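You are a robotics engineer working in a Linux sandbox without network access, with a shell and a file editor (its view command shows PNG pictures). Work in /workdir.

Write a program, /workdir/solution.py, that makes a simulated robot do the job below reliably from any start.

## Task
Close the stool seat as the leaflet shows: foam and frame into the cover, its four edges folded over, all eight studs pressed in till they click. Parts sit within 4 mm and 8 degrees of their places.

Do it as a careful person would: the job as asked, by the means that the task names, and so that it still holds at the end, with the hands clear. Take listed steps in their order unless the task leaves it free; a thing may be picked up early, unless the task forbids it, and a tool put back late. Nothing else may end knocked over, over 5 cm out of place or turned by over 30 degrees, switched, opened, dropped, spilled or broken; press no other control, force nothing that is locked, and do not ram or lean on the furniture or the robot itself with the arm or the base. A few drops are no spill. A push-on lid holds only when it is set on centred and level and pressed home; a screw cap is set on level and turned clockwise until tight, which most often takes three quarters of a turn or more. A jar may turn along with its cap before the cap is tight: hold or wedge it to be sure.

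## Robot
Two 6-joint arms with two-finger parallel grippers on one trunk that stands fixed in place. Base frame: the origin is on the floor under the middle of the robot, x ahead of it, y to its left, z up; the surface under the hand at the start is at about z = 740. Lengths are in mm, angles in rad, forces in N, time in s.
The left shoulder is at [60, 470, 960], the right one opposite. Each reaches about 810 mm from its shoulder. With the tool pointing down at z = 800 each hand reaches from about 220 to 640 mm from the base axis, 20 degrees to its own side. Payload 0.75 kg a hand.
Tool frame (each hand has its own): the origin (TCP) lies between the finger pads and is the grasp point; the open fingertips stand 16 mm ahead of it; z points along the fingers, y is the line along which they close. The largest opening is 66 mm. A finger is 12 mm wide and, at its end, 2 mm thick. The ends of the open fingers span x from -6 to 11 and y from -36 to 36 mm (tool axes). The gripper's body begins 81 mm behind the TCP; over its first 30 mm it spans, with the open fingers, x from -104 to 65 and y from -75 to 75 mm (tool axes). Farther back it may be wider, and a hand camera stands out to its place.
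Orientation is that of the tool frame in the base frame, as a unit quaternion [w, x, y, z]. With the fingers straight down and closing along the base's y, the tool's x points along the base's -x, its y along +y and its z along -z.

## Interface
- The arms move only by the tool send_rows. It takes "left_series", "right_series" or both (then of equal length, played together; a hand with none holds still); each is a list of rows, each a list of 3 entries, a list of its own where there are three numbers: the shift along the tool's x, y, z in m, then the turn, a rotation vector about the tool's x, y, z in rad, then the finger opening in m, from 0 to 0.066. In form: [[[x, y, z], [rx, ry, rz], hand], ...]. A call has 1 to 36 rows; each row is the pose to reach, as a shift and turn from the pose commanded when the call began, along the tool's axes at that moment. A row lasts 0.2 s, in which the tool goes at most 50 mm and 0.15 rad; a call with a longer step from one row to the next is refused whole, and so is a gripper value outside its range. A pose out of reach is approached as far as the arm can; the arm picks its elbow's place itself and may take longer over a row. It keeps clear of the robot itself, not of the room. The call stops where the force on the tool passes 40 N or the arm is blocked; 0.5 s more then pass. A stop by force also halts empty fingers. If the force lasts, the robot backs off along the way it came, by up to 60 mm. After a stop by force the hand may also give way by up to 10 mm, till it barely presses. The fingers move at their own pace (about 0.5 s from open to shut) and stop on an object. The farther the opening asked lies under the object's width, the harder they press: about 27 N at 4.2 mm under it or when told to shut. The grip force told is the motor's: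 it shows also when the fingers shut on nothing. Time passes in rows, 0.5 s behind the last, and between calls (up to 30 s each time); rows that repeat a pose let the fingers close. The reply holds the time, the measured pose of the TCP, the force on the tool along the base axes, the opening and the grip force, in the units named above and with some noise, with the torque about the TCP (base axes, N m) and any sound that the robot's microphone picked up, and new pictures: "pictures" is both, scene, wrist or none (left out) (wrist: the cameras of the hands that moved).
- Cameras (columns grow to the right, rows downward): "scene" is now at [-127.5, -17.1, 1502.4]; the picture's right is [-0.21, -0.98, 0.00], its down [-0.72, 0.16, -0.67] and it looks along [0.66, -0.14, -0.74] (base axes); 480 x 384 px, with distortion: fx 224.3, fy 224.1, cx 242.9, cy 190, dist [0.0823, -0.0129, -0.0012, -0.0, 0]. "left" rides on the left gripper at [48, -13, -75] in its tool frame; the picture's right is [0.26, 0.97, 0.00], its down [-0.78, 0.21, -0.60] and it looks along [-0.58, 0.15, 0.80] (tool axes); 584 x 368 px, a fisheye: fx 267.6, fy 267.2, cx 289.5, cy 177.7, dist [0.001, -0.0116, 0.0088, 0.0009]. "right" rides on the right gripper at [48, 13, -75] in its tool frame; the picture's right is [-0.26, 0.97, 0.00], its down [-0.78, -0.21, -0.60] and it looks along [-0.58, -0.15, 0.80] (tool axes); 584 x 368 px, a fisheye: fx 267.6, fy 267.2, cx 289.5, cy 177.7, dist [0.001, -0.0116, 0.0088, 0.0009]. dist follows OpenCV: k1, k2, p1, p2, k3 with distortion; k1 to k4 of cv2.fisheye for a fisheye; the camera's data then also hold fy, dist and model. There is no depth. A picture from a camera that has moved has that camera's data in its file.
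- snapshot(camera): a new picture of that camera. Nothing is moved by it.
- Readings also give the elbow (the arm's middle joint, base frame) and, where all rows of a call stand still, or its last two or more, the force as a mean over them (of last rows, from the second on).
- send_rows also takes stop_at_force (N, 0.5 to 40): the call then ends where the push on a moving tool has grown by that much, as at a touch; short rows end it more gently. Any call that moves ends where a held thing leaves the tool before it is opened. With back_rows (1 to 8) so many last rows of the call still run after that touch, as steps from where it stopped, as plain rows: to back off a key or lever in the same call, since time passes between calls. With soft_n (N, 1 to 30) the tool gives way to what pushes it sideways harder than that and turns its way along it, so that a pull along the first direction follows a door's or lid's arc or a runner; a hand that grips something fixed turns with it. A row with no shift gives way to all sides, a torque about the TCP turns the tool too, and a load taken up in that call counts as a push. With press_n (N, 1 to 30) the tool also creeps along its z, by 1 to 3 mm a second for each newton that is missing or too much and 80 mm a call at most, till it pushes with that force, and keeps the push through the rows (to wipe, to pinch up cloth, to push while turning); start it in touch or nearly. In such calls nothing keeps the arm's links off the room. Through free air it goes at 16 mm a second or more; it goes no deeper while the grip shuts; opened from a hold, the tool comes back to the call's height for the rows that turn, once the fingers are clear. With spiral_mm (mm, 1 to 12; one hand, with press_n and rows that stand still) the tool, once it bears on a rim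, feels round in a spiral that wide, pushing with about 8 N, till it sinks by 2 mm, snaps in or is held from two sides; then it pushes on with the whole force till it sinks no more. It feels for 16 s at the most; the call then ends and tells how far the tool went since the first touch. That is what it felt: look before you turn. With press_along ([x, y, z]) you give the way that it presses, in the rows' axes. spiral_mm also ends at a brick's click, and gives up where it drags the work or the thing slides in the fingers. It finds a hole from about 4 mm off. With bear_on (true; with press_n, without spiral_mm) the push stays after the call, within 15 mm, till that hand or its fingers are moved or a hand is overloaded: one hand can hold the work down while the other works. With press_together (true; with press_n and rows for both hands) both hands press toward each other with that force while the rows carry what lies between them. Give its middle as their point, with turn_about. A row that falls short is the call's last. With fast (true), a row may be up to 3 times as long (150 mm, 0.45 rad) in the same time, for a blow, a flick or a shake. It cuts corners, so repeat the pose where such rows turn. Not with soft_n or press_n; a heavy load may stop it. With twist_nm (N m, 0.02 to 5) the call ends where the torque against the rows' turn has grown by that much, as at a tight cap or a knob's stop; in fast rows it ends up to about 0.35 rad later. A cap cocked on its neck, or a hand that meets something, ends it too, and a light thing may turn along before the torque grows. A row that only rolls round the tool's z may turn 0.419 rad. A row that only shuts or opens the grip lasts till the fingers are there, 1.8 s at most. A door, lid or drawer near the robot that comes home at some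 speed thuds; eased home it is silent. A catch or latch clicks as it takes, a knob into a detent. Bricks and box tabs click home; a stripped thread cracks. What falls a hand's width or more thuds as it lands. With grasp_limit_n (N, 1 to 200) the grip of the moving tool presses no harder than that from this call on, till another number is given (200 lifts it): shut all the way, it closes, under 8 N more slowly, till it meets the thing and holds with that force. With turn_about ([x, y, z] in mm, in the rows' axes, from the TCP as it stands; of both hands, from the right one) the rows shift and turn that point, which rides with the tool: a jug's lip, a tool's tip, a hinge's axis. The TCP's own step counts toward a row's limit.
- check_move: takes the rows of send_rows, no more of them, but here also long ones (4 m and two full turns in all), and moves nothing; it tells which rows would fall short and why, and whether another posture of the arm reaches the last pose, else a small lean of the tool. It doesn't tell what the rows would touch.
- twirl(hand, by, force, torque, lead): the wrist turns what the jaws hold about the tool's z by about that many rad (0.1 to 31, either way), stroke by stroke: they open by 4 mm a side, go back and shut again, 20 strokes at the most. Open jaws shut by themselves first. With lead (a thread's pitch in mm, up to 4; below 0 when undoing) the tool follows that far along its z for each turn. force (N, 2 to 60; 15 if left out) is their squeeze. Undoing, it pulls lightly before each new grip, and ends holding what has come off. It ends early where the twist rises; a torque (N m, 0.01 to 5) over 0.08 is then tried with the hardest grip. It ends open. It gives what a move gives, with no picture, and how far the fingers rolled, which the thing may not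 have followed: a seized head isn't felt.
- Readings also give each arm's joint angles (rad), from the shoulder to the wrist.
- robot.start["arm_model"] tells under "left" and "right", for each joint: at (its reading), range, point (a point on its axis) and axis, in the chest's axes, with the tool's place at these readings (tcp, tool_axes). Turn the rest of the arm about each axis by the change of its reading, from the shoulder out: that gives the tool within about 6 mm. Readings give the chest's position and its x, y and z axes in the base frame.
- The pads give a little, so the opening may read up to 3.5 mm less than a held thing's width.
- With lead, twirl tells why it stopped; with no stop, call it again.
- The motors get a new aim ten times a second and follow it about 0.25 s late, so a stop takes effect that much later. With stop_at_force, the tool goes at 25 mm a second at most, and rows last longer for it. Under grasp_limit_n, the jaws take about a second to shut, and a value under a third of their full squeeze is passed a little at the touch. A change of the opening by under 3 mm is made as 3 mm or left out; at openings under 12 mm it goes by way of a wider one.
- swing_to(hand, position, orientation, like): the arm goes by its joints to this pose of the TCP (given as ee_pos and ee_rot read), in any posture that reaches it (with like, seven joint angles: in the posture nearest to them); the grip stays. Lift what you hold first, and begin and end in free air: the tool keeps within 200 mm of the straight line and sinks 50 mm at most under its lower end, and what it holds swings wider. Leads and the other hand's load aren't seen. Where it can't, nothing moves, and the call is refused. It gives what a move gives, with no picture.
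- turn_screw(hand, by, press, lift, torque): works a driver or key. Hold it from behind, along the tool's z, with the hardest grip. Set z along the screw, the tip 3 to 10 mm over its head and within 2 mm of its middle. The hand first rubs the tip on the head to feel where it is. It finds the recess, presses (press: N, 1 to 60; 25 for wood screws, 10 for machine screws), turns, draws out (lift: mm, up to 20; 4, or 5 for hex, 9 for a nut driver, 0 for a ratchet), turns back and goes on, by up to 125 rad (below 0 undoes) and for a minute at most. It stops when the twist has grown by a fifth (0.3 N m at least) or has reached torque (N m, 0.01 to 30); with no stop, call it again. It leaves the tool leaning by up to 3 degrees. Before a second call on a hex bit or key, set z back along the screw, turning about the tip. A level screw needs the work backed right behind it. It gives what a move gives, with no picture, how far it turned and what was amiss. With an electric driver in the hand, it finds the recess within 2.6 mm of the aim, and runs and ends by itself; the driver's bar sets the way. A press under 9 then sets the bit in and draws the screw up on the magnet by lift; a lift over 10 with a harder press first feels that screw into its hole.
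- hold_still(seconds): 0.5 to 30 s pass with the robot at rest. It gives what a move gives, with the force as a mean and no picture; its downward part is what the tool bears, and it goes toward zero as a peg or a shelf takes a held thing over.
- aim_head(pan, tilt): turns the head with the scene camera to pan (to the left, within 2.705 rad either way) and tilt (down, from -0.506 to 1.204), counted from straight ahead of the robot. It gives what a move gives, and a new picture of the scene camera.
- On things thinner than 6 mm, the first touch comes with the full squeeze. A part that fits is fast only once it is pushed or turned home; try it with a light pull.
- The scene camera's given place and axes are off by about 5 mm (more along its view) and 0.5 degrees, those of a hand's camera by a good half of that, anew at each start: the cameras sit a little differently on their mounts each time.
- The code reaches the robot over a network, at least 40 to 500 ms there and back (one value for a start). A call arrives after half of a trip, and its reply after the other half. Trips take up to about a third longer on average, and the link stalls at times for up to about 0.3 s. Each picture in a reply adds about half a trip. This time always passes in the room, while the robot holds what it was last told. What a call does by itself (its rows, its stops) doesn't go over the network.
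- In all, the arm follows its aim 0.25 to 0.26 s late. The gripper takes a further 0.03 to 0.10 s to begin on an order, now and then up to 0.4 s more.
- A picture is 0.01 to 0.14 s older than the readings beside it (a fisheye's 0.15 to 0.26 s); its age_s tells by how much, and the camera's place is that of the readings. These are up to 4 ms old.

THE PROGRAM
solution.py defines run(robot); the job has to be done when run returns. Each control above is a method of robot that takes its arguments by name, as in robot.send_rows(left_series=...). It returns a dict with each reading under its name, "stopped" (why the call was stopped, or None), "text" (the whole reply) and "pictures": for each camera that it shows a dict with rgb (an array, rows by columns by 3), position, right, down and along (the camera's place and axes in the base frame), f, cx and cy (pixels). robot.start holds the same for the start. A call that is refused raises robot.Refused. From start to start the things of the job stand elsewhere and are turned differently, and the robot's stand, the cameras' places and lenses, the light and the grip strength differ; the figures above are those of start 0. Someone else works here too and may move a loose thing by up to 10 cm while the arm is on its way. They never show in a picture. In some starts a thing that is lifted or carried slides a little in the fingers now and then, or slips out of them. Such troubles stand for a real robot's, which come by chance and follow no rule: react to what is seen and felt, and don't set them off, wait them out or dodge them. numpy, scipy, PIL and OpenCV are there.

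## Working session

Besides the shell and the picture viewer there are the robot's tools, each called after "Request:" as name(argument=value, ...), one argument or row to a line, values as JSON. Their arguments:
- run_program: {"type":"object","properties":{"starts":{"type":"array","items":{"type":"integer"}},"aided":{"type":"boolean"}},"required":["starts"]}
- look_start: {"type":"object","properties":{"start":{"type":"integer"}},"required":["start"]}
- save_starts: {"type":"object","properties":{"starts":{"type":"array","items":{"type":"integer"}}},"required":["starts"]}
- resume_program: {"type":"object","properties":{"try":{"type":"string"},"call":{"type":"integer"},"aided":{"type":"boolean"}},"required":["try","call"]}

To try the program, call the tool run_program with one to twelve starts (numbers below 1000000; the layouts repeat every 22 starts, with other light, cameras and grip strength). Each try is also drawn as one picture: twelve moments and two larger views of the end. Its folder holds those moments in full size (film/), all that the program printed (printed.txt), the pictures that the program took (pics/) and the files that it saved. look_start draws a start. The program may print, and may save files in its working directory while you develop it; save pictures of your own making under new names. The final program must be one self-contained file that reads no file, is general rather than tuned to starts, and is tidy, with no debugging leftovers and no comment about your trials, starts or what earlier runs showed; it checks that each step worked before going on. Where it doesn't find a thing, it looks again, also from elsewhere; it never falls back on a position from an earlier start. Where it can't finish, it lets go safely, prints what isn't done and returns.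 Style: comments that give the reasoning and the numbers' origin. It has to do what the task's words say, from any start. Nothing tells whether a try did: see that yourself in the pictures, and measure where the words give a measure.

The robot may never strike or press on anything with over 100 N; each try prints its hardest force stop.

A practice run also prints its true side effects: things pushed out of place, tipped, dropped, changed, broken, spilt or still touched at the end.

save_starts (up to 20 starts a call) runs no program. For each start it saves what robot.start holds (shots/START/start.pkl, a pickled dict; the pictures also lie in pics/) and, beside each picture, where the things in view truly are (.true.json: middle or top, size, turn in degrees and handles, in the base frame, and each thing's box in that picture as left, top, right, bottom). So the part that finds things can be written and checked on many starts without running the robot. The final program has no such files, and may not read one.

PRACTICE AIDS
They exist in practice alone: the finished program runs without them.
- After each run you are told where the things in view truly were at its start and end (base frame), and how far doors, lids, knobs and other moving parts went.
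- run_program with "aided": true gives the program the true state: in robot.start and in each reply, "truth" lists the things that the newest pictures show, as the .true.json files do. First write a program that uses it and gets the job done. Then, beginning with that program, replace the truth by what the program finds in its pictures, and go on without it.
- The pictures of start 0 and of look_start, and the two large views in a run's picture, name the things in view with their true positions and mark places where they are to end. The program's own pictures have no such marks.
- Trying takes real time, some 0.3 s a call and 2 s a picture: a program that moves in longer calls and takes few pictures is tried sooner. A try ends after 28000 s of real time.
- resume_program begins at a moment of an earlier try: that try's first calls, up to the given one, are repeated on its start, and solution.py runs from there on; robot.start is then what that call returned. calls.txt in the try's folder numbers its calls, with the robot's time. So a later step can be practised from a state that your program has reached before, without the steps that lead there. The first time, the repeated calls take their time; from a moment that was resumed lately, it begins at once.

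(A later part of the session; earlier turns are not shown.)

```bash
cd /workdir; cat src/10_geometry.py src/40_room.py src/50_arm.py
```

```text
"""Closes a stool seat: foam and frame into the cover, four edges over, eight studs in.

The arms are soft and their readings are off by degrees, so the program first
calibrates each arm and camera against the parts on the table, and then fits the
parts' outlines to a hand camera's picture before every grip and every placing.
A step is checked by sight, by the fingers' gap or by a stud's snap. One that has
not worked raises Trouble, and is tried again after a new look round.

Lengths are in mm, angles in rad and forces in N; poses are in the base frame.
"""
import itertools

import cv2
import numpy as np
from scipy.ndimage import gaussian_filter1d
from scipy.spatial.distance import cdist
from scipy.spatial.transform import Rotation

DEG = np.pi / 180
TABLE = 740.0
UP = np.array([0.0, 0.0, 1.0])


class Trouble(Exception):
    """A step did not work; the message says what is wrong."""


# ---------------------------------------------------------------- geometry

def rot_y(a):
    c, s = np.cos(a), np.sin(a)
    return np.array([[c, 0, s], [0, 1, 0], [-s, 0, c]])


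def rot_z(a):
    c, s = np.cos(a), np.sin(a)
    return np.array([[c, -s, 0], [s, c, 0], [0, 0, 1]])


def rot(vector):
    return cv2.Rodrigues(np.asarray(vector, float))[0]


def rot_vector(R):
    return Rotation.from_matrix(R).as_rotvec()


def unit(v):
    return v / (np.linalg.norm(v, axis=-1, keepdims=True) + 1e-12)


def wrap(a, period=2 * np.pi):
    return (a + period / 2) % period - period / 2


def heading(a):
    return np.array([np.cos(a), np.sin(a), 0.0])


def bearing(v):
    return np.arctan2(v[1], v[0])


def off_ray(points, eye, target):
    return np.linalg.norm(np.cross(points - eye, unit(target - eye)), axis=-1)


def grid(*axes):
    return np.stack(np.meshgrid(*axes, indexing="ij"), -1).reshape(-1, len(axes))


def tool_axes(azimuth, lean=0.0):
    """Tool closing level and across the azimuth, its tips leant that way.

    With a positive lean the hand camera is on the low side of the hand."""
    return rot_z(azimuth) @ rot_y(np.pi - lean)


class Pose:
    """Axes R and origin p. pose(points) and pose * other carry into the outer frame."""

    def __init__(self, R=np.eye(3), p=(0, 0, 0)):
        self.R, self.p = R, np.array(p, float)

    def __call__(self, points):
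        return np.asarray(points, float) @ self.R.T + self.p

    def __mul__(self, other):
        return Pose(self.R @ other.R, self(other.p))

    def __invert__(self):
        return Pose(self.R.T, -self.p @ self.R)

    def __add__(self, shift):
        return Pose(self.R, self.p + shift)

    def back(self, distance):
        return self + -distance * self.R[:, 2]

    def toward(self, other, share):
        turn = rot(rot_vector(other.R @ self.R.T) * share)
        return Pose(turn @ self.R, self.p + (other.p - self.p) * share)

    def apart(self, other, lever):
        """The distance to another pose; a turn counts as the shift at a lever's end."""
        return np.linalg.norm(np.r_[other.p - self.p, lever * rot_vector(other.R @ self.R.T)])

    @property
    def yaw(self):
        return bearing(self.R[:, 0])

    @property
    def tilt(self):
        return np.arccos(np.clip(self.R[2, 2], -1, 1))


def level(x, y, yaw, z=TABLE):
    return Pose(rot_z(yaw), (x, y, z))


def pinned(R, point, place):
    """The pose with axes R that has a point of its own at a place."""
    return Pose(R, place - R @ point)


# The arm, as robot.start["arm_model"] and the readings give it: base yaw,
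# shoulder, elbow and a roll-pitch-roll wrist. The left arm's yaw and rolls
# count the other way round.
SIDE = {"right": 1, "left": -1}
UPPER_ARM, UPPER_BEND = np.hypot(300, 59.55), np.arctan2(59.55, 300)
FOREARM, HAND = 300.0, 199.7


def shoulder(hand):
    return np.array([60.0, -470.0 * SIDE[hand], 960.0])


def links(hand, q):
    """Elbow, wrist, TCP, tool axes and the six joint axes."""
    s = SIDE[hand]
    base = rot_z(s * q[0])
    elbow = shoulder(hand) + base @ rot_y(q[1] + UPPER_BEND)[:, 2] * UPPER_ARM
    forearm = base @ rot_y(q[1] + q[2])
    wrist = elbow + forearm[:, 2] * FOREARM
    rolled = forearm @ rot_z(s * q[3])
    R = rolled @ rot_y(q[4]) @ rot_z(s * q[5])
    axes = np.array([s * UP, base[:, 1], base[:, 1], s * forearm[:, 2],
                     rolled[:, 1], s * R[:, 2]])
    return elbow, wrist, wrist + R[:, 2] * HAND, R, axes


def forward(hand, q):
    p, R = links(hand, q)[2:4]
    return Pose(R, p)


def jacobian(hand, q):
    """Shift of the TCP (mm) and turn (rad) for each joint, 6 x 6."""
    elbow, wrist, p, _, axes = links(hand, q)
    pivots = np.array([shoulder(hand)] * 2 + [elbow] + [wrist] * 3)
    return np.vstack([np.cross(axes, p - pivots).T, axes.T])


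def inverse(hand, tool):
    """Joint angles with the elbow up and the wrist bent down, or None."""
    s = SIDE[hand]
    w = tool.p - tool.R[:, 2] * HAND - shoulder(hand)
    d = np.linalg.norm(w)
    if not 100 < d < UPPER_ARM + FOREARM - 0.5:
        return None
    yaw, slope = np.arctan2(w[1], w[0]), np.arccos(w[2] / d)
    upper = slope - np.arccos((UPPER_ARM**2 + d * d - FOREARM**2) / (2 * UPPER_ARM * d))
    fore = slope + np.arccos((FOREARM**2 + d * d - UPPER_ARM**2) / (2 * FOREARM * d))
    M = (rot_z(yaw) @ rot_y(fore)).T @ tool.R
    return np.array([s * yaw, upper - UPPER_BEND, fore - upper + UPPER_BEND,
                     s * np.arctan2(M[1, 2], M[0, 2]), np.arccos(np.clip(M[2, 2], -1, 1)),
                     s * np.arctan2(M[2, 1], -M[2, 0])])


def read_joints(reply, hand):
    """The joint readings (0.09 degree steps), refined by the finer TCP reading."""
    q = np.delete(np.array(reply[hand + "_joint angles"], float), 2)
    J = jacobian(hand, q)[:3]
    miss = np.array(reply[hand + "_ee_pos"]) - forward(hand, q).p
    return q + J.T @ np.linalg.solve(J @ J.T + 1e4 * np.eye(3), miss)


def sample(image, uv, how=cv2.INTER_LINEAR):
    """The grey image at pixel positions uv (..., 2); 0 outside it."""
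    count = uv.size // 2
    rows = np.zeros((count // 256 + 1, 256, 2), np.float32)     # remap takes no long lists
    rows.reshape(-1, 2)[:count] = uv.reshape(-1, 2)
    return cv2.remap(image, rows, None, how).ravel()[:count].reshape(uv.shape[:-1])


class Picture:
    """A picture with its lens and its camera's pose."""

    def __init__(self, name, data):
        self.name = name
        self.rgb = np.asarray(data["rgb"], np.float32)
        # Brightness plus tint (the table's purple, the webbing's green): the grey studs
        # are dark in this, while their shadows keep the colour of what they fall on.
        red, green, blue = np.moveaxis(cv2.GaussianBlur(self.rgb, (0, 0), 0.7), 2, 0)
        tint = np.minimum(np.abs((red + blue) / 2 - green) / (green + 30), 0.15)
        self.vivid = 0.5 * (self.rgb.max(2) + np.ptp(self.rgb, axis=2)) + 650 * tint
        self.fisheye = data["model"] == "fisheye"
        self.f = np.array([data["f"], data["fy"]])
        self.c = np.array([data["cx"], data["cy"]])
        self.k = np.array(data["dist"], float)
        u, _, v = np.linalg.svd(np.array([data["right"], data["down"], data["along"]]).T)
        self.camera = self.told = Pose(u @ v, data["position"])
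        self.q = self.gap = None                            # of the hand that took it
        self.free = np.ones(self.rgb.shape[:2], np.uint8)   # 0 where the robot hides the room

    def pixels(self, X):
        """Pixels of points given in the camera's axes."""
        k = self.k
        if self.fisheye:
            r = np.hypot(X[..., 0], X[..., 1]) + 1e-9
            t = np.minimum(np.arctan2(r, X[..., 2]), 1.5)
            scale = t * np.polyval([k[3], k[2], k[1], k[0], 1], t * t) / r
            return X[..., :2] * scale[..., None] * self.f + self.c
        xy = X[..., :2] / np.maximum(X[..., 2:], 1.0)
        x, y = xy[..., 0], xy[..., 1]
        r2 = np.minimum(x * x + y * y, 4.0)
        m = 1 + r2 * (k[0] + r2 * (k[1] + r2 * k[4]))
        return np.stack([x * m + 2 * k[2] * x * y + k[3] * (r2 + 2 * x * x),
                         y * m + k[2] * (r2 + 2 * y * y) + 2 * k[3] * x * y], -1) * self.f + self.c

    def project(self, X):
        return self.pixels((~self.camera)(X))

    def scale(self, X):
        """Pixels for a millimetre at these points."""
        return self.f[0] / np.linalg.norm(X - self.camera.p, axis=-1)

    def shows(self, X):
        return sample(self.free, self.project(X), cv2.INTER_NEAREST) > 0


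# ---------------------------------------------------------------- keeping clear

JOINT_LOW = np.array([-3.05, -1.815, 0.035, -3.05, 0.0, -3.05])
JOINT_HIGH = np.array([3.05, 1.222, 3.107, 3.05, 2.2, 3.05])
# Kept in hand at the joints' ends: the readings' error, a straight elbow, a straight wrist.
JOINT_SPARE_LOW = np.array([0.1, 0.1, 0.42, 0.1, 0.2, 0.1])
JOINT_SPARE_HIGH = np.array([0.1, 0.04, 0.2, 0.1, 0.08, 0.1])
JOINT_REACH = np.array([600, 600, 450, 200, 200, 100])      # mm that the hand moves for a rad


def within_range(q):
    return (q is not None and (q > JOINT_LOW + JOINT_SPARE_LOW).all()
            and (q < JOINT_HIGH - JOINT_SPARE_HIGH).all())


def awkward(q):
    """Near a straight elbow or wrist, small moves of the hand need large ones of the joints."""
    return 4 * max(1.1 - q[2], 0) ** 2 + 8 * max(0.8 - q[4], 0) ** 2 + 0.1 * (q[3] ** 2 + q[5] ** 2)


def hand_balls(hand, gap):
    """The gripper as balls (x, y, z, radius) in tool axes; the first 20 are the fingers."""
    finger = np.array([(0, 1.2, 14.5, 1.6), (6.2, 1.2, 14.5, 1.6), (-2, 3.5, 7, 3), (7, 3.5, 7, 3),
                       (-5, 6.5, -4, 5), (7.5, 6.5, -4, 5), (-8, 10.5, -20, 7.5), (8, 10.5, -20, 7.5),
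                       (-12, 16, -40, 12), (10, 16, -40, 12)]) + [0, gap / 2, 0, 0]
    roots = np.array([(x, gap / 2 + 22, -62, 18) for x in (-8, 8)])
    rail = [(x, y, -94, 18) for x in (-14, 14) for y in (-60, -30, 0, 30, 60)]
    body = [(51, 13 * SIDE[hand], -85, 19), (-80, 0, -112, 31), (-45, 0, -112, 31),
            (0, 0, -130, 37), (0, 0, -165, 37), (0, 0, -HAND, 42)]
    mirror = [1, -1, 1, 1]
    return np.vstack([finger, finger * mirror, roots, roots * mirror, rail, body])


def moved_balls(balls, pose):
    return np.c_[pose(balls[:, :3]), balls[:, 3]]


def arm_balls(hand, q, tool_balls):
    elbow, wrist, p, R, _ = links(hand, q)
    forearm = wrist + np.outer(np.linspace(0.17, 1, 6), elbow - wrist)
    return np.vstack([moved_balls(tool_balls, Pose(R, p)), np.c_[forearm, np.full(6, 45)]])


def slab_balls(size):
    """Balls that fill a part of a half length, half width and height."""
    x, y, r = size[0], size[1], size[2] / 2
    return grid(np.linspace(r - x, x - r, 9), np.linspace(r - y, y - r, 8), [r], [r])


def box(pose, low, high):
    """A box (middle, half sizes, axes) between two corners in the axes of a pose."""
    low, high = np.array(low, float), np.array(high, float)
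    return pose((low + high) / 2), (high - low) / 2, pose.R


class Obstacles:
    def __init__(self, boxes, balls):
        self.middles, self.halves, self.axes = (np.array(part) for part in zip(*boxes))
        self.balls = np.vstack([np.zeros((1, 4))] + balls)

    def local(self, points):
        return (points[None] - self.middles[:, None]) @ self.axes

    def gaps(self, balls):
        """From each of these balls to the nearest obstacle; negative where they overlap."""
        beyond = np.abs(self.local(balls[:, :3])) - self.halves[:, None]
        to_boxes = np.linalg.norm(np.maximum(beyond, 0), axis=2) + np.minimum(beyond.max(2), 0)
        to_balls = cdist(balls[:, :3], self.balls[:, :3]) - self.balls[:, 3]
        return np.minimum(to_boxes.min(0), to_balls.min(1)) - balls[:, 3]

    def hide(self, eye, points):
        """Which of the points an eye cannot see."""
        start = self.local(eye[None])
        way = self.local(points) - start + 1e-9
        low, high = ((s * self.halves[:, None] - start) / way for s in (-1, 1))
        enter, leave = np.minimum(low, high).max(2), np.maximum(low, high).min(2)
        hidden = (np.maximum(enter, 0) < np.minimum(leave, 1)).any(0)
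        ways, to_balls = points - eye, self.balls[:, :3] - eye
        along = np.clip(ways @ to_balls.T / (ways**2).sum(1)[:, None], 0, 1)
        apart = np.linalg.norm(along[..., None] * ways[:, None] - to_balls, axis=2)
        return hidden | (apart < self.balls[:, 3]).any(1)


FLOOR = level(0, 0, 0)
TABLE_TOP = box(FLOOR, (-500, -1500, -300), (1500, 1500, 0))
# The robot's own base plate, the post of its head and the feet of its arms.
PLATE = 183.0
TRUNK = [box(FLOOR, (-400, -640, 0), (PLATE, 640, 97)), box(FLOOR, (-260, -70, 0), (-60, 70, 560))]
TRUNK += [box(level(60, -470 * s, 0), (-110, -85, 0), (75, 85, 270)) for s in (1, -1)]


# ---------------------------------------------------------------- moving an arm

# N m per rad, from the force read against how far a command lay beyond the table.
STIFFNESS = np.array([220.0, 220.0, 220.0, 60.0, 60.0, 60.0])


def friction_lag(hand, q, way):
    """By how much each joint rests off its command after moving that way (+1, -1).

    Measured in free air. The shoulder's friction grows with the lever of the hand's weight."""
    _, wrist, _, R, _ = links(hand, q)
    lever = np.hypot(*(wrist + 90 * R[:, 2] - shoulder(hand))[:2]) / 1000
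    falling = np.array([0.17, 0.2 + 4.7 * lever, 0.65, 0.2, 0.4, 0.2])
    rising = np.array([-0.17, 0.25, -0.05, -0.2, -0.1, -0.2])
    return (rising + falling + way * (rising - falling)) / 2 * DEG


class Arm:
    """Moves one arm in true coordinates, making up for its errors and its friction."""

    def __init__(self, robot, hand, chart):
        self.robot, self.hand, self.map = robot, hand, chart
        self.gap = 66.0
        self.holds = None                       # the name of its load
        self.gripped = self.held = None         # the load's pose in tool axes, at first and now
        self.trials = 0                         # how often this load has been started on its way
        self.snaps = self.pops = 0              # studs heard to go in, and to come out again
        self.take(robot.start)
        self.aim = self.read.copy()             # the joints as last commanded
        self.way = np.zeros(6)                  # how each joint last moved
        self.sag = np.zeros(6)                  # lag beyond the friction's, as under a load

    def take(self, reply):
        self.reply = reply
        self.read = read_joints(reply, self.hand)
        self.width = reply[self.hand + "_finger_gap"]
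        self.force = np.array(reply[self.hand + "_force"], float)
        heard = str(reply.get("heard"))
        self.snaps += heard.count("snap")
        self.pops += heard.count("pop")

    @property
    def q(self):
        return self.map.true_joints(self.hand, self.read)

    @property
    def pose(self):
        return forward(self.hand, self.q)

    def balls(self, loaded=True):
        """The hand and its load, in tool axes."""
        balls = hand_balls(self.hand, max(self.gap, self.width))
        if self.holds and loaded:
            load = STUD_BALLS if self.holds == "stud" else slab_balls(SIZES[self.holds])
            balls = np.vstack([balls, moved_balls(load, self.held)])
        return balls

    def joints(self, tool):
        q = inverse(self.hand, tool)
        if q is None:
            raise Trouble("a place is out of the %s arm's reach" % self.hand)
        return q

    def send(self, aims, **options):
        """Plays commanded joint angles as rows."""
        steps = []
        for a, b in zip([self.aim] + aims, aims):       # a row may go 50 mm and 0.15 rad
            size = forward(self.hand, a).apart(forward(self.hand, b), 333) / 45
            steps += list(np.linspace(a, b, int(size) + 2)[1:])
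        for first in range(0, len(steps), 36):
            part, origin = steps[first:first + 36], ~forward(self.hand, self.aim)
            rows = [[(step.p / 1000).tolist(), rot_vector(step.R).tolist(), self.gap / 1000]
                    for step in (origin * forward(self.hand, a) for a in part)]
            self.take(self.robot.send_rows(**{self.hand + "_series": rows}, **options))
            self.aim = self.read.copy() if self.reply["stopped"] else part[-1].copy()
            if self.holds and self.width < 8:           # all that is carried is over 14 mm wide
                lost, self.holds = self.holds, None
                raise Trouble("the %s has slipped out of the fingers" % lost)
            if self.reply["stopped"]:
                raise Trouble("the %s arm was stopped: %s" % (self.hand, self.reply["stopped"]))

    def resync(self):
        """Rows count from the last command, which is known for sure only after a swing."""
        tool = forward(self.hand, self.aim)
        x, y, z, w = Rotation.from_matrix(tool.R).as_quat()
        self.take(self.robot.swing_to(hand=self.hand, position=tool.p.tolist(), orientation=[w, x, y, z],
                                      like=np.insert(self.aim, 2, 0).tolist()))
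        self.sag[:] = 0

    def grip(self, gap):
        """Sets the fingers, letting go of any load, and tells where they stop."""
        self.holds = None
        if gap != self.gap:
            self.gap = float(gap)
            self.send([self.aim] * 3)
        return self.width

    def carry(self, name, pose):
        self.holds, self.trials = name, 0
        self.gripped = self.held = ~self.pose * pose

    def follow(self, path, pace=28.0, free=True):
        """Leads the joints along a path of true angles, at `pace` mm a row.

        A joint stays put while its command lies within its friction band, so each
        command stands at that end of the band towards which the joint is to move.
        What lag is left in free air is made up for in the next move."""
        goals = np.array([self.read] + [self.map.read_joints(self.hand, q) for q in path])
        moves = np.array([jacobian(self.hand, (a + b) / 2) @ (b - a) for a, b in zip(goals, goals[1:])])
        lengths = np.maximum(np.linalg.norm(moves[:, :3], axis=1), 330 * np.linalg.norm(moves[:, 3:], axis=1))
        along = np.r_[0, np.cumsum(lengths + 1e-6)]
        count = int(along[-1] / pace) + 1
        speeds = np.r_[0.35, 0.7, np.ones(count - 1), 0.7, 0.35] if along[-1] > 12 else np.ones(count)
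        before, aim, aims = self.read, self.aim, []
        for s in np.cumsum(speeds) / speeds.sum() * along[-1]:
            goal = np.array([np.interp(s, along, g) for g in goals.T])
            moving = np.abs(goal - before) > 0.03 * DEG
            self.way = np.where(moving, np.sign(goal - before), self.way)
            before = np.where(moving, goal, before)
            aim = np.where(moving, goal - friction_lag(self.hand, goal, self.way) - self.sag, aim)
            aims.append(aim)
        moved = np.abs(aim - self.aim) > 1e-9
        self.send(aims + [aim] * int(along[-1] < 60))      # a row more lets it come to rest
        if free:
            lag = self.read - self.aim - friction_lag(self.hand, self.read, self.way)
            self.sag += moved * (0.3 if along[-1] > 100 else 0.7) * (lag - self.sag)

    def go(self, *tools, pace=15.0, free=True):
        """Moves the tool in straight lines from pose to pose."""
        path = []
        for a, b in zip((self.pose,) + tools, tools):
            path += [self.joints(a.toward(b, s)) for s in np.linspace(0, 1, int(a.apart(b, 170) / 10) + 2)[1:]]
        self.follow(path, pace, free)

    def settle(self, tool, within=1.2, point=TIP, degrees=2.0):
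        """Corrects in free air until a point of the tool is that near its place, and its axes too."""
        for _ in range(2):
            if np.linalg.norm(rot_vector(tool.R @ self.pose.R.T)) > degrees * DEG:
                self.follow([self.joints(tool)], 6)
        for _ in range(8):
            miss = tool(point) - self.pose(point)
            if np.linalg.norm(miss) < within:
                break
            self.creep(point, self.pose(point) + miss * min(0.8, 4 / np.linalg.norm(miss)))

    def reach(self, tool, pace=12.0, **options):
        self.go(tool, pace=pace)
        self.settle(tool, **options)

    def creep(self, point, place):
        """A small step of a point of the tool, by the three big joints alone.

        The wrist's joints answer small steps with jumps of half a degree. A joint that
        turns back crosses only so much of its friction band as cannot make it overshoot."""
        now, J = self.pose, jacobian(self.hand, self.q)
        J = J[:3] + np.cross(J[3:].T, now.R @ point).T
        step = np.r_[np.linalg.solve(J[:, :3], place - now(point)), 0, 0, 0]
        step *= np.abs(step) > 0.03 * DEG
        before, self.way = self.way, np.where(step != 0, np.sign(step), self.way)
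        band = friction_lag(self.hand, self.read, before) - friction_lag(self.hand, self.read, self.way)
        self.send(list(np.linspace(self.aim, self.aim + step + band * [0.5, 0.9, 0.5, 0, 0, 0], 3)[1:]))

    def heave(self, height):
        """Raises a load by the shoulder alone, about 1 N a step.

        The elbow of a stretched arm would only wind up against its friction."""
        goal = self.pose.p[2] + height
        for _ in range(12):
            if self.pose.p[2] < goal:
                way = jacobian(self.hand, self.q)[:3, 1]
                self.creep(np.zeros(3), self.pose.p + 2.5 * way / way[2])

    def nudge(self, shift):
        """Shifts the command itself, which in contact changes the push."""
        self.send(list(np.linspace(self.aim, self.joints(forward(self.hand, self.aim) + shift), 3)[1:]))

    def drive(self, tool, pace):
        """Goes to a pose against a load, adding to the command what the joints give."""
        way = unit(tool.p - self.pose.p)
        self.go(tool, pace=pace, free=False)
        for _ in range(5):
            short = (tool(TIP) - self.pose(TIP)) @ way
            if short < 1.5 or self.force @ way < -30:
                break
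            self.nudge(min(short + 1, 8) * way)

    def push(self, force):
        """Adds a force (N) at the fingertips, by winding each joint up as far as that takes."""
        J = jacobian(self.hand, self.q)
        step = (J[:3].T + np.cross(J[3:].T, self.pose.R @ TIP)) @ force / 1000 / STIFFNESS
        self.send([self.aim + step / 2, self.aim + step])

    def look(self, margin=4):
        """A picture from the hand at rest, with the fingers masked."""
        self.send([self.aim] * 2, pictures="wrist")
        pic = Picture(self.hand, self.reply["pictures"][self.hand])
        pic.q, pic.gap = self.read, self.width
        return self.mask(self.map.correct(pic), margin)

    def mask(self, pic, margin):
        pic.free = np.zeros_like(pic.free)
        cv2.circle(pic.free, tuple(int(c) for c in pic.c), 272, 1, -1)      # the fisheye's disc
        for hull in finger_hulls(pic.gap):
            edges = np.concatenate([np.linspace(a, b, 5) for a, b in itertools.combinations(hull, 2)])
            uv = pic.pixels((~self.map.seat(self.hand))(edges))
            cv2.fillConvexPoly(pic.free, cv2.convexHull(np.round(uv).astype(np.int32)), 0)
        pic.free = cv2.erode(pic.free, cv2.getStructuringElement(cv2.MORPH_ELLIPSE, (2 * margin + 1,) * 2))
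        return pic
```

```bash
cd /workdir; cat src/25_shapes.py src/60_cell.py | cut -c1-200 | head -330
```

```text
# ---------------------------------------------------------------- the parts
# All sizes are measured in the hand cameras' pictures. A part's own x runs along
# its longer side, and its origin lies under its middle.

RIM = 49.0                      # height of the cover's wall, where the edges hinge
HINGE = (141.0, 126.0)          # of the short (0, 2) and the long edges (1, 3)
OPEN = 134 * DEG                # an edge as it lies at first
SEATS = {"foam": 4.0, "frame": 44.0}    # the heights at which they lie in the cover
FRAME_TOP, SEAT_TOP = 64.0, 68.0        # the frame's upper face, and a folded edge's
WINDOW = (81.0, 71.0)           # half the frame's opening; the webbing is at its bottom
SIZES = {"foam": (135, 120, 40), "frame": (136, 121, 20), "block": (90, 20, 24)}
HOLES = np.array([(x * a, y * b, 0.0) for x, y in ((70, 102), (117, 58)) for b in (1, -1) for a in (1, -1)])
EDGE_HOLES = (4, 6), (0, 1), (5, 7), (2, 3)
OUT = np.array([1.0, 0.0, 0.0])
INSIDE = 4                      # the part number of what is not outline; the edges have 0 to 3

FOAM = joined([rectangle(SIZES["foam"], 40, 1, 14), joined([hole([x, 0, 40], 23, 32) for x in (37, -37)], INSIDE)])
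FRAME_MIDDLE = joined([rectangle(WINDOW, 20, -1, 8)] + [hole(c + 20 * UP, 3.4, 8) for c in HOLES], INSIDE)
FRAME = joined([rectangle(SIZES["frame"], 20, 1, 10), FRAME_MIDDLE])
EYELET, EYELET_HOLE = (hole([0, 0, 0], radius, 40) for radius in (7.25, 4.7))
BLOCK = rectangle(SIZES["block"], 24, 1, 3)
# The leaflet is an A3 board that leans back by 30 degrees; its origin is under its front edge.
LEAFLET = joined([line([2, -210, 4], [2, 210, 4], -OUT, step=12),
                  line([150, -210, 261], [150, 210, 261], OUT, step=12),
                  line([2, 210, 4], [150, 210, 261], [0, 1, 0], step=14),
                  line([2, -210, 4], [150, -210, 261], [0, -1, 0], step=14)])
OUTLINES = {"foam": FOAM, "frame": FRAME, "block": BLOCK, "leaflet": LEAFLET}
# Weights of red, green and blue: wood is red against the table, but less blue than the cover.
COLOURS = {"cover": (0.33, 0, 0.67), "block": (1.2, 0, -0.8), "eyelet": (-1, 0, 2)}


def frame_shifted(points, part, x, y, turn):
    return np.where((part == INSIDE)[:, None], level(x, y, turn, 0)(points), points)


def squashed(points, part, share):
    return points * [1 - share, 1, 1]


def edge_outline(k, folded):
    """Cover edge k: it rises 14 mm from the hinge, then runs 41.5 mm inward."""
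    half, spacing = ((84.7, 58), (99.8, 70))[k % 2]
    if folded:      # its upper face with the eyelets' dark rings, and its fold against the table
        z = SEAT_TOP - RIM
        parts = [line([-39, -half, z], [-39, half, z], -OUT, step=8),
                 line([-1, -half - 22, z - 0.7], [-1, half + 22, z - 0.7], OUT, -OUT, step=10)]
        parts += [hole([-24, s * spacing, z + 0.2], 7.25, 16) for s in (1, -1)]
    else:           # its lower face with the mitres and the eyelets' holes
        parts = [line([-41.5, -half, 13.9], [-41.5, half, 13.9], -OUT, -UP)]
        for s in (1, -1):
            parts += [line([-41.5, s * half, 13.9], [-15.5, s * (half + 26), 13.9], [-1, s, 0], -UP, 4),
                      hole([-26.4, s * spacing, 13.9], 4.9, 10, -UP)]
    return joined(parts, k).moved(quarter(k) * Pose(rot_y(0 if folded else OPEN), [HINGE[k % 2], 0, RIM]))


def finger_outline(gap):
    """The three edges by which the hand camera sees each fingertip, in tool axes."""
    parts = []
    for s in (1, -1):
        far, near, outer = ([x, s * (gap / 2 + y), 16] for x, y in ((-1.7, 0), (7.8, 0), (7.8, 2.3)))
        parts += [line(far, np.add(far, [-10.7, s * 2.9, -30]), [0, s, 0], -UP, 2.6, 4.5),
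                  line(far, near, [0, s, -0.2], -UP, 1.5, 1.5),
                  line(outer, np.add(outer, [5.2, s * 10.5, -25]), [-1, 0, -0.5], -UP, 2.2, 4)]
    return joined(parts)


def finger_hulls(gap):
    """Corners of each finger's blade and of its root, in tool axes."""
    blade = [(x, y, 16) for x in (-1.7, 7.8) for y in (0, 2.3)]
    heel = [(x, y, -44) for x in (-23.2, 20.3) for y in (5.9, 27.4)]
    root = [(x, y, z) for x in (-24, 26) for y in (6, 44) for z in (-42, -74)]
    return [(np.array(hull, float) + [0, gap / 2, 0]) * [1, s, 1]
            for hull in (blade + heel, root) for s in (1, -1)]


TIP = np.array([3.0, 0.0, 16.0])        # midway between the fingertips' ends, in tool axes
PINCH = np.array([3.0, 0.0, 12.0])      # where they take a stud's head


# ---------------------------------------------------------------- the workplace

VIEW = unit(np.array([-0.33, 0.0, 0.94]))       # the middle of the view past the open fingers
# Where the things can be: the middle and the reach of the field, and the turns (degrees).
BETWEEN = level(420, 0, 0), (190, 640), range(0, 180, 5)        # the base plate and the leaflet
FIELDS = {"cover": BETWEEN, "foam": BETWEEN, "frame": BETWEEN,
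          "leaflet": (level(690, 0, 0), (190, 320), range(-25, 25, 5)),
          "block left": (level(600, 300, 0), (180, 220), range(0, 180, 6)),
          "block right": (level(600, -380, 0), (180, 220), range(0, 180, 6))}
PARTS = ("cover", "foam", "frame")


def kind(name):
    return name.split()[0]


def grey_for(pic, name):
    return pic.rgb @ np.float32(COLOURS.get(kind(name), (1, 0, 0)))


def convincing(pic, fit, share, count):
    """Whether that share of an outline's points in view lie on edges, and that many.

    Where the picture is burnt out no edge can show, as between the cover and a part on it."""
    burnt = sample(cv2.erode(pic.rgb[..., 0], np.ones((5, 5))), pic.pixels(fit.points)) > 240
    return fit.count > share * (fit.good | fit.seen & ~burnt).sum() and fit.count > count


class Stud:
    """A loose stud, or a dark spot that may be one."""

    def __init__(self, pose, sure, pin=0):
        self.pose, self.sure = pose, sure
        self.pin = pin          # how many edge points of its pin have been seen from near

    def among(self, studs):
        """Those that are the same as this one: two heads are at least 17 mm apart."""
        return [stud for stud in studs if np.linalg.norm(stud.pose.p - self.pose.p) < 15]


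class Cell:
    """The robot and what it knows of the things around it."""

    def __init__(self, robot):
        self.robot = robot
        self.map = Map(robot.start)
        self.arms = {hand: Arm(robot, hand, self.map) for hand in SIDE}
        self.things = {}                # each thing's pose, as last seen
        self.handled = set()            # the parts that have been lifted, and so may have fallen
        self.inside = []                # the parts that are in the cover
        self.frame_seat = Pose(p=SEATS["frame"] * UP)       # the frame's pose in the cover's axes
        self.folded = set()             # the cover's edges that are
        self.studs = []                 # those that are loose
        self.sought = []                # the places at which a hand has gone for one
        self.tried = []                 # the tool poses with which it was to be taken
        self.filled = set()             # the holes that have a stud
        self.clicked = set()            # and those whose stud has snapped in
        self.settings = [0] * 8         # how often a stud has been brought to each hole
        self.foldings = [0] * 4         # how often each edge has been led over
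        self.wall = -612.0              # its y; the nearest it can be, until it is seen
        self.random = np.random.default_rng(0)

    def other(self, arm):
        return self.arms["left" if arm.hand == "right" else "right"]

    # ------------------------------------------------------------ what is in the way

    def holder(self, name):
        return next((arm for arm in self.arms.values() if arm.holds == name), None)

    def pose(self, name):
        arm = self.holder(name)
        return arm.pose * arm.held if arm else self.things[name]

    def socket(self, k):
        """The pose of a stud that is in hole k."""
        return self.things["cover"] * Pose(p=HOLES[k] + SUNK * UP)

    def boxes(self, name):
        pose = self.pose(name)
        if name == "leaflet":       # the board, and the stand behind it
            return [box(pose * Pose(rot_y(30 * DEG)), (-3, -211, 0), (8, 211, 303)),
                    box(pose, (100, -211, 0), (200, 211, 170))]
        if name != "cover":
            x, y, z = SIZES[kind(name)]
            return [box(pose, (-x, -y, 0), (x, y, z))]
        framed = "frame" in self.inside
        found = [box(pose, (-HINGE[0], -HINGE[1], 0), (*HINGE, SEATS["frame"] + 2 if self.inside else 4))]
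        for k in range(4):
            side, out, half = pose * quarter(k), HINGE[k % 2], HINGE[1 - k % 2]
            top = SEAT_TOP if k in self.folded else FRAME_TOP if framed else RIM
            found.append(box(side, (WINDOW[k % 2] if framed else out - 3, -half, 0), (out, half, top)))
            if k not in self.folded:
                found.append(box(side * Pose(rot_y(OPEN), (out, 0, RIM)), (-42, 6 - half, 12), (0, half - 6, 18)))
        return found

    def obstacles(self, arm=None, without=()):
        """All that an arm has to keep clear of, the other arm included."""
        boxes = [box(FLOOR, (-500, -2000, 0), (2000, self.wall, 1500))]
        boxes += [TABLE_TOP] * ("table" not in without) + TRUNK * ("trunk" not in without)
        boxes += [b for name in self.things if name not in without and not (arm and arm.holds == name)
                  for b in self.boxes(name)]
        balls = [arm_balls(a.hand, a.q, a.balls(loaded=False)) for a in self.arms.values()
                 if a is not arm and a not in without]
        if "studs" not in without:
            balls += [moved_balls(STUD_BALLS, stud.pose) for stud in self.studs if stud not in without]
            balls += [np.r_[self.socket(k).p, 10.5] for k in self.filled]
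        return Obstacles(boxes, balls)

    def floor(self, points, margin=0):
        """The height of what a stud would rest on at these places, with the blocks grown by a margin."""
        z = np.full(len(points), TABLE)
        for name, pose in self.things.items():
            apart = np.abs((~pose)(points)[:, :2])
            if kind(name) == "block":
                z[(apart - margin < SIZES["block"][:2]).all(1)] += SIZES["block"][2]
            elif name == "cover":
                z[(apart < HINGE).all(1)] = TABLE + SEAT_TOP
                z[(apart < WINDOW).all(1)] = TABLE + SEATS["frame"] + 2
        return z

    # ------------------------------------------------------------ going places

    def cost(self, arm, tools, balls, obstacles, margin=8.0, finger_margin=None):
        """How awkward and tight some tool poses are for an arm; infinite where one won't do."""
        path = []
        for tool in tools:
            path.append(inverse(arm.hand, tool))
            if not within_range(path[-1]):
                return np.inf
        spare = np.inf
        for q in path:
            gaps = obstacles.gaps(arm_balls(arm.hand, q, balls)) - margin
            gaps[:20] += 0 if finger_margin is None else margin - finger_margin
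            spare = min(spare, gaps.min())
            if spare < 0:
                return np.inf
        return max(map(awkward, path)) + 2 / (1 + spare)

    def travel(self, arm, tool, without=()):
        """Goes to a pose by the shortest of some routes that keep clear."""
        obstacles, balls = self.obstacles(arm, without), arm.balls()

        def clearance(q):
            return obstacles.gaps(arm_balls(arm.hand, q, balls)).min()

        def clear(a, b):
            """20 mm are kept for lag and corner cutting, less only near a tight end."""
            for q in np.linspace(a, b, int(np.abs((b - a) * JOINT_REACH).sum() / 18) + 2)[::-1]:
                away = [np.abs((q - end) * JOINT_REACH).sum() for end in (start, goal)]
                if clearance(q) < min(20, *(c - 1 + 0.1 * d for c, d in zip(at_ends, away))):
                    return False
            return True

        start, goal = arm.q, arm.joints(tool)
        at_ends = clearance(start), clearance(goal)
        for route in self.routes(arm.hand, start, goal):
            if all(clear(a, b) for a, b in zip(route, route[1:])):
                return arm.follow([q for a, b in zip(route, route[1:]) for q in np.linspace(a, b, 9)[1:]], 32)
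        raise Trouble("no clear way for the %s arm" % arm.hand)

    def routes(self, hand, start, goal):
        """The direct way, ways with the ends lifted or drawn back, then ways round at random."""
        def off(q, up, back):
            tool = forward(hand, q)
            return inverse(hand, tool + (up * UP - back * heading(bearing(tool.p - shoulder(hand)))))

        yield [start, goal]
        shifts = [(0, 0), (50, 0), (60, 60), (130, 30), (130, 130), (220, 100)]
        pairs = sorted(itertools.product(shifts, shifts), key=np.sum)[1:]
        lifted = [[start, off(start, *a), off(goal, *b), goal] for a, b in pairs]
        lifted = [route for route in lifted if all(q is not None for q in route)]
        yield from lifted
        for _ in range(300 if lifted else 0):
            route = lifted[self.random.integers(len(lifted))]
            via = (route[1] + route[2]) / 2 + self.random.normal([0, -0.3, 0, 0, 0, 0], 0.35)
            if within_range(via):
                yield route[:2] + [via] + route[2:]

    def park(self, *arms):
        """In front of its shoulder and high, an arm hides little from the head's camera."""
        for arm in arms or self.arms.values():
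            tool = Pose(tool_axes(0), [330, -440 * SIDE[arm.hand], 1010])
            if arm.pose.apart(tool, 100) > 50:
                self.travel(arm, tool)

    def make_way(self, arm, tool):
        """Parks the other arm if it is near the middle, or near where this one is going."""
        other = self.other(arm)
        if other.pose.p[1] * SIDE[other.hand] > -150 or np.linalg.norm(other.pose.p - tool.p) < 450:
            self.park(other)

    def views(self, arm, target, distances, count, leans=(-30, 40), margin=30):
        """Random tool poses, in reach and in the clear, from which the camera looks at a point."""
        obstacles, balls, seat = self.obstacles(arm), arm.balls(), self.map.seat(arm.hand)
        for _ in range(count):
            turn, lean, tip, distance = self.random.uniform(*zip((-100, 100), leans, (-25, 25), distances))
            R = tool_axes(bearing(target - shoulder(arm.hand)) + turn * DEG, lean * DEG) @ rot(tip * DEG * OUT)
            tool = pinned(R, seat.p + distance * VIEW, target)
            if self.cost(arm, [tool], balls, obstacles, margin) < np.inf:
                yield tool

    def in_view(self, arm, tool, points, obstacles):
        """Which points the hand's camera would show clear of the fingers and of obstacles."""
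        camera = tool * self.map.seat(arm.hand)
        X = unit((~camera)(points))
        # The picture spans 60 degrees aside and 35 upward; the fingers begin 8 above its middle.
        shown = (X[:, 2] > 0.6) & (X[:, 1] > -0.55) & ((X[:, 1] < -0.14) | (np.abs(X[:, 0] + 0.05) < 0.22))
        shown[shown] = ~obstacles.hide(camera.p, points[shown])
        return shown

    # ------------------------------------------------------------ seeing the parts

    def outline(self, name, frame_seat=None):
        holder = self.holder(name)
        if name == "foam" and holder:   # all of it shrinks with the 28 mm bridge that the fingers squeeze
            return Outline(squashed(FOAM.points, None, 1 - (holder.width - 1) / 28), *FOAM.vectors[1:], FOAM.part)
        if name != "cover":
            return OUTLINES[kind(name)]
        parts = [edge_outline(k, k in self.folded) for k in range(4)]
        if "frame" in self.inside:      # its holes lie under the edges, so only its window counts
            parts.append(joined([rectangle(WINDOW, 20, -1, 8)], INSIDE).moved(frame_seat or self.frame_seat))
        whole = joined(parts)
        return whole.only((cdist(whole.points, HOLES[sorted(self.filled)] + SEAT_TOP * UP) > 12).all(1))

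    def fit(self, pic, name, around, span, turns, degrees=0.7):
        """Searches a picture for a thing around a pose. Gives the best fit, if that is good."""
        outline, grey = self.outline(name), grey_for(pic, name)
        hiding = self.obstacles(self.arms.get(pic.name), (name, "table", "studs"))
        if pic.fisheye:
            cell, tries, reaches, mm, tilt = 4.0, 3, (12, 8, 5, 3, 2, 2), 6 * degrees, degrees
        else:       # from the head, height and tilt cannot be told
            cell, tries, reaches, mm, tilt = 6.0, 6, (4, 3, 2, 2), [6, 6, 0.3], 0.03
        best = None
        for guess in [around] + search(pic, grey, outline, around, span, np.array(turns) * DEG, cell, tries):
            shown = outline.only(~hiding.hide(pic.camera.p, guess(outline.points + UP)))
            if len(shown.points) < 20:
                continue
            fit = Fit(pic, grey, shown, guess, reaches, mm, [tilt, tilt, 2])
            if best is None or fit.count - fit.surprise > best.count - best.surprise:
                best = fit
            if pic.fisheye and fit.share > 0.85:
                break
        enough = (0.2 if pic.fisheye else 0.3) * len(outline.points)
        return best if best and convincing(pic, best, 0.6, enough) else None

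    def enter(self, name, fit):
        """Takes a thing's pose from a fit. The parts look the same when turned half round."""
        half_turn = name == "cover" and fit.pose.yaw < 0
        self.things[name] = fit.pose * quarter(2 * half_turn)
```

```bash
cd /workdir; cat src/25_shapes.py src/60_cell.py | cut -c1-200 | tail -n +331
```

```text
    def aloft(self, name):
        """Whether a part has fallen onto something."""
        return name in self.handled and (self.things[name].tilt > 3 * DEG or self.things[name].p[2] > TABLE + 10)

    def resting(self, name):
        """A thing's last pose; if it lies on the table, made level again."""
        pose = self.things[name]
        return pose if self.aloft(name) else level(*pose.p[:2], pose.yaw)

    def sight(self, pic, name, span=16):
        """Updates a thing from a picture, if it is within span of where it was."""
        turn = min(span // 15 * 3, 15)
        fit = self.fit(pic, name, self.resting(name), (span, span), range(-turn, turn + 1, 3))
        if fit:
            self.enter(name, fit)
        return fit

    def overview(self):
        return self.map.correct(Picture("scene", self.robot.snapshot(camera="scene")["pictures"]["scene"]))

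    def locate(self, *names):
        """Finds things anew: from the head, else with the arms out of its way, else from a hand."""
        pic = self.overview()
        for name in names:
            fit = self.fit(pic, name, *FIELDS[name])
            if not fit:
                self.park()
                pic = self.overview()
                fit = self.fit(pic, name, *FIELDS[name])
            if fit:
                self.enter(name, fit)
            else:
                self.seek(name)
        return pic

    def seek(self, name):
        """Looks along a thing's field from high above, with the hands that are free."""
        field, span, turns = FIELDS[name]
        likely = self.things.get(name, field).p[1] / (2 if name in self.handled else 1)     # on its way to the middle
        for y in sorted(np.arange(-480, 481, 120), key=lambda y: abs(y - likely)):
            arm, around = self.arms["left" if y > 0 else "right"], field + [0, y - field.p[1], 0]
            arm = self.other(arm) if arm.holds else arm
            self.park(self.other(arm))
            points, hiding = around(grid(*[range(-180, 181, 60)] * 2, [70])), self.obstacles(arm)
            tool = max(self.views(arm, around.p, (380, 480), 300, (-20, 20), 80), default=None,
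                       key=lambda tool: self.in_view(arm, tool, points, hiding).sum())
            if tool is None:
                continue
            arm.grip(66)
            self.travel(arm, tool)
            pic = arm.look()
            if name in SEATS:
                fit = self.fit_fallen(pic, name, around, (span[0], 110))
            else:
                fit = self.fit(pic, name, around, (span[0], 110), turns, degrees=3)
            if fit:
                self.enter(name, fit)
                return pic
        raise Trouble("the %s is not to be seen" % name)

    def fit_fallen(self, pic, name, around, span):
        """Searches for a part that may lie aslant, and as high as on the cover's open edges."""
        outline, grey, fits = self.outline(name), grey_for(pic, name), []
        for height in 0, 30, 60:
            for guess in search(pic, grey, outline, around + height * UP, span, np.arange(0, 180, 5) * DEG, 5.0, 3):
                fits += [Fit(pic, grey, outline, guess * Pose(rot([x, y, 0])), (16, 12, 9, 6, 4, 3, 2, 2), 25, [12, 12, 4])
                         for x, y in np.vstack([[0, 0], 15 * DEG * RING[::3]])]
        fit = max(fits, key=lambda fit: fit.count)
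        return fit if convincing(pic, fit, 0.7, 0.35 * len(outline.points)) else None

    def confirm(self, arm, name, within=12.0):
        """Looks at a thing from where the hand is, else from the head.

        A plan that was made for another place is given up."""
        before = self.things[name]
        fit = self.sight(arm.look(), name) or self.sight(self.overview(), name)
        if not fit or self.things[name].apart(before, 150) > within:
            raise Trouble("the %s is not where it was" % name)

    def see_room(self, pic):
        """Finds the blocks, and the wall on the right, where the table's purple ends."""
        for name in ("block left", "block right"):
            fit = self.fit(pic, name, *FIELDS[name])
            if fit and fit.share > 0.85:
                self.enter(name, fit)
        ys = np.arange(-580, -800, -4.0)
        points = grid(np.arange(250, 850, 10.0), ys, [TABLE])
        tint = sample(np.log((pic.rgb[..., 2] + 5) / (pic.rgb[..., 1] + 5)), pic.project(points))
        fall = -gaussian_filter1d(tint.reshape(-1, len(ys)), 1.5, order=1)
        # The wall shows along the whole table; an arm or a part covers under half of that.
        self.wall = ys[np.median(fall, 0).argmax()] + 6

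    # ------------------------------------------------------------ seeing the studs

    def plain(self, pic, points, reach):
        """Whether a stud's head at each point would show whole in a hand picture, and within reach."""
        uv, rim = pic.project(points)[:, None], 11 * pic.scale(points)[:, None, None] * RING
        shown = sample(pic.free, uv + rim, cv2.INTER_NEAREST).all(1) & (pic.f[0] < reach * pic.scale(points))
        shown[shown] = ~self.obstacles(self.arms[pic.name], ("studs",)).hide(pic.camera.p, points[shown])
        return shown

    def table_grid(self, step):
        """The table is 1200 mm long from the wall, and begins at x = 215."""
        return grid(np.arange(215, 850, step), self.wall + np.arange(10, 1200, step), [0.0])

    def fit_seated(self, pic, k, raised=0.0, within=7):
        """The fit of the stud in hole k, if there is one. A stud that stands on the frame is 11 mm higher."""
        socket = self.socket(k) + raised * UP
        fit = fit_stud(pic, socket, [3, 3, 1.5], [2, 2, 0.01], 6, pin=False)
        off = (~socket)(fit.pose.p)
        return fit if fit.score > 16 and np.linalg.norm(off[:2]) < within and off[2] < 5.5 else None

    def failures(self, stud):
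        return sum(np.linalg.norm(place - stud.pose.p) < 15 for place in self.sought)

    def note_studs(self, pic, reach=340):
        """Replaces what is known of the studs and their blocks by what a hand picture shows."""
        for name in self.things:
            if kind(name) == "block" and pic.shows(self.things[name](BLOCK.points)).mean() > 0.3:
                self.sight(pic, name)
        points = self.table_grid(2.0)
        points = points[np.linalg.norm(points[:, :2] - pic.camera.p[:2], axis=1) < reach]
        low, high = (self.floor(points, margin) for margin in (0, 20))
        points = np.vstack([points + np.outer(low + 15, UP), (points + np.outer(high + 15, UP))[high > low]])
        sockets = self.things["cover"](HOLES + SUNK * UP)
        found = []
        for spot, share in itertools.islice(dark_spots(pic, points[pic.shows(points)]), 25):
            if not self.plain(pic, spot[None], reach)[0]:
                continue
            aside = off_ray(sockets, pic.camera.p, spot)
            k, at_hole = int(aside.argmin()), len(self.folded) == 4 and bool(aside.min() < 18)
            if at_hole and (k in self.filled or self.fit_seated(pic, k)):
                self.filled.add(k)
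                continue
            floor = TABLE + SEAT_TOP if at_hole else spot[2] - 15
            rests = RESTS + LEANING * at_hole + ON_BLOCK * bool(floor == TABLE + SIZES["block"][2])
            fit, pin = make_out_stud(pic, spot, floor, rests), 0
            for old in self.studs:      # what was seen of its pin before holds, if it fits as well
                if old.pin and np.linalg.norm(old.pose.p - fit.pose.p) < 18:
                    again = max((fit_stud(pic, guess, 4, [3, 3, 0.01], near=BLUR)
                                 for guess in (old.pose, along_ray(pic, old.pose, fit.pose.p))), key=lambda f: f.score)
                    if again.score > fit.score - 3:
                        fit, pin = again, old.pin
            if fit.score > (12 if pin else 22):
                pin = max(pin, (fit.good & (fit.part == 1)).sum() * (pic.scale(spot) > 1))
                found.append((fit.score, Stud(fit.pose, True, pin)))
            elif share > 0.7 and not at_hole:
                found.append((0, Stud(Pose(p=spot), False)))
        new = []
        for _, stud in sorted(found, key=lambda pair: -pair[0]):
            if all(off_ray(other.pose.p, pic.camera.p, stud.pose.p) > 11 for other in new):
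                new.append(stud)
        self.studs = new + [old for old in self.studs
                            if not old.among(new) and not self.plain(pic, old.pose.p[None], reach)[0]]
        return new

    def promise(self, cells):
        """How much a look at each cell of the table promises, by the head's picture.

        There a stud is a dot of 5 px, at least a third darker than the table. What
        the arms and the things hide is uncertain."""
        self.park()
        pic = self.locate("cover")
        points = cells[:, None] + grid(range(-12, 13, 4), range(-12, 13, 4), [4])
        uv, rim = pic.project(points), 21 * pic.scale(points)[..., None, None] * RING
        light = np.log(cv2.GaussianBlur(pic.vivid, (0, 0), 0.7) + 3)
        dot = (np.sort(sample(light, uv[..., None, :] + rim))[..., 2] - sample(light, uv)).max(1) > 0.25
        hiding = self.obstacles(without=("studs", "table"))
        hidden = np.any([hiding.hide(pic.camera.p, cells + [x, y, 0]) for x, y in 30 * RING[::2]], axis=0)
        weights = np.where(hidden, 1 + 4 * dot, 0.05 + 30 * dot) * (hiding.gaps(np.c_[cells, np.zeros(len(cells))]) > 0)
        known = [stud.pose.p for stud in self.studs if stud.sure] + [self.socket(k).p for k in self.filled]
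        if known:
            weights[cdist(cells, known).min(1) < 30] = 0.05
        return weights

    def sweep(self, wanted, views):
        """Looks over the table, each time where most is to be expected, until enough studs are known."""
        points = self.table_grid(26.0)
        points[:, 2] = self.floor(points) + 12
        reach = cdist(points, [shoulder(hand) for hand in SIDE]).min(1)
        weights = self.promise(points) * np.where(points[:, 0] > 400, 1, 0.2) * np.where(reach < 800, 1, 0.05)
        for _ in range(views):
            if sum(stud.sure for stud in self.studs) >= min(wanted, len(HOLES) - len(self.filled)):
                return
            options = []
            for arm in (a for a in self.arms.values() if not a.holds):
                hiding = self.obstacles(arm, ("studs",))
                for target in points[self.random.choice(len(points), 40, p=weights / weights.sum())]:
                    for tool in self.views(arm, target, (200, 270), 6, (-5, 40)):
                        near = np.linalg.norm(points - tool(self.map.seat(arm.hand).p), axis=1) < 290
                        options.append((self.in_view(arm, tool, points, hiding) & near, arm, tool))
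            if options:
                shown, arm, tool = max(options, key=lambda option: weights[option[0]].sum())
                arm.grip(66)
                self.make_way(arm, tool)
                self.travel(arm, tool)
                pic = arm.look()
                self.note_studs(pic)
                weights[shown] *= 0.3
                weights[self.plain(pic, points, 300)] *= 0.02

    # ------------------------------------------------------------ the first look round

    def survey(self):
        """Finds the things from the head, calibrates each arm by them, and looks for the studs."""
        self.robot.aim_head(pan=0.0, tilt=0.85)
        for arm in self.arms.values():
            arm.grip(66)
            self.park(arm)
            arm.resync()
        self.see_room(self.locate(*PARTS, "leaflet"))
        anchors = self.anchor({})
        for arm in self.arms.values():
            for _ in range(3):      # a part that is moved meanwhile spoils the round
                before, count = anchors, len(self.map.sightings)
                self.calibrate(arm, {name: key for name, (key, _) in anchors.items()})
                anchors = self.anchor(anchors, count)
                if all(anchors[name] is before[name] for name in PARTS):
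                    break
        self.see_room(self.locate(*PARTS, "leaflet"))
        self.sweep(len(HOLES), 8)

    def anchor(self, anchors, count=None):
        """Gives each part's key in the map, and some of its pixels in the head's picture.

        A part that has moved gets a new key, and the sightings after the first count are dropped."""
        anchors, pic = dict(anchors), self.locate(*PARTS)
        for name in PARTS:
            fit = self.fit(pic, name, self.resting(name), (6, 6), [0])
            if fit is None:
                raise Trouble("the %s does not show well from the head" % name)
            corners = pic.pixels(fit.relative(100 * np.c_[RING, np.zeros(12)]))
            if name not in anchors or cdist(corners, anchors[name][1]).min(1).max() > 1:
                if count is not None:
                    self.map.forget_since(count)
                anchors[name], count = ((name, len(self.map.values)), corners), None
                self.map.note(pic, fit, anchors[name][0])
        return anchors

    def see_fingers(self, pic):
        """The fingertips in the picture tell how the camera sits on the hand."""
        tool = pic.camera * ~self.map.seat(pic.name)
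        fits = [Fit(pic, pic.rgb[..., 0], finger_outline(pic.gap), tool * Pose(p=shift), (14, 10, 6, 4, 2, 2),
                    3, 0.3, free=np.ones_like(pic.free))
                for shift in np.vstack([np.zeros(3), 3.5 * np.eye(3), -3.5 * np.eye(3)])]
        best = max(fits, key=lambda fit: fit.count)
        if best.count > 0.9 * len(best.seen):
            self.map.note(pic, best)
        return best.count > 0.9 * len(best.seen)

    def calibrate(self, arm, keys, count=8):
        """Looks at the two nearest parts from postures that differ as much as may be."""
        near = sorted(PARTS, key=lambda name: np.linalg.norm(self.things[name].p - shoulder(arm.hand)))[:2]
        # The arm may as yet be 40 mm from where it is read.
        choices = [[arm.joints(tool) for tool in self.views(arm, self.things[name](40 * UP), (220, 330), 300,
                                                             (-30, 25), 60)] for name in near]
        picked = [arm.q]
        for k in range(count):
            picked.append(max(choices[k % 2] or choices[0], key=lambda q: np.linalg.norm(
                (picked - q) * [2, 2, 1.5, 1, 1.3, 0.7], axis=1).min()))
        del picked[0]
        fingers = 0
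        for k in range(count):
            self.travel(arm, forward(arm.hand, picked.pop(np.abs(picked - arm.q).max(1).argmin())))
            pic = arm.look()
            fingers += fingers < 2 and self.see_fingers(pic)
            for name in near:
                arm.mask(pic, 5 if fingers else 20)
                if pic.shows(self.things[name](self.outline(name).points)).mean() > 0.45:
                    span, turn = (60, 12) if k < 3 else (24, 6)
                    around = level(*self.map.values[keys[name]])
                    fit = self.fit(pic, name, around, (span, span), range(-turn, turn + 1, 3), 3)
                    if fit and fit.count > 0.3 * len(fit.seen):
                        self.map.note(pic, fit, keys[name])
                        self.things[name] = level(*self.map.values[keys[name]])
        self.park(arm)
```

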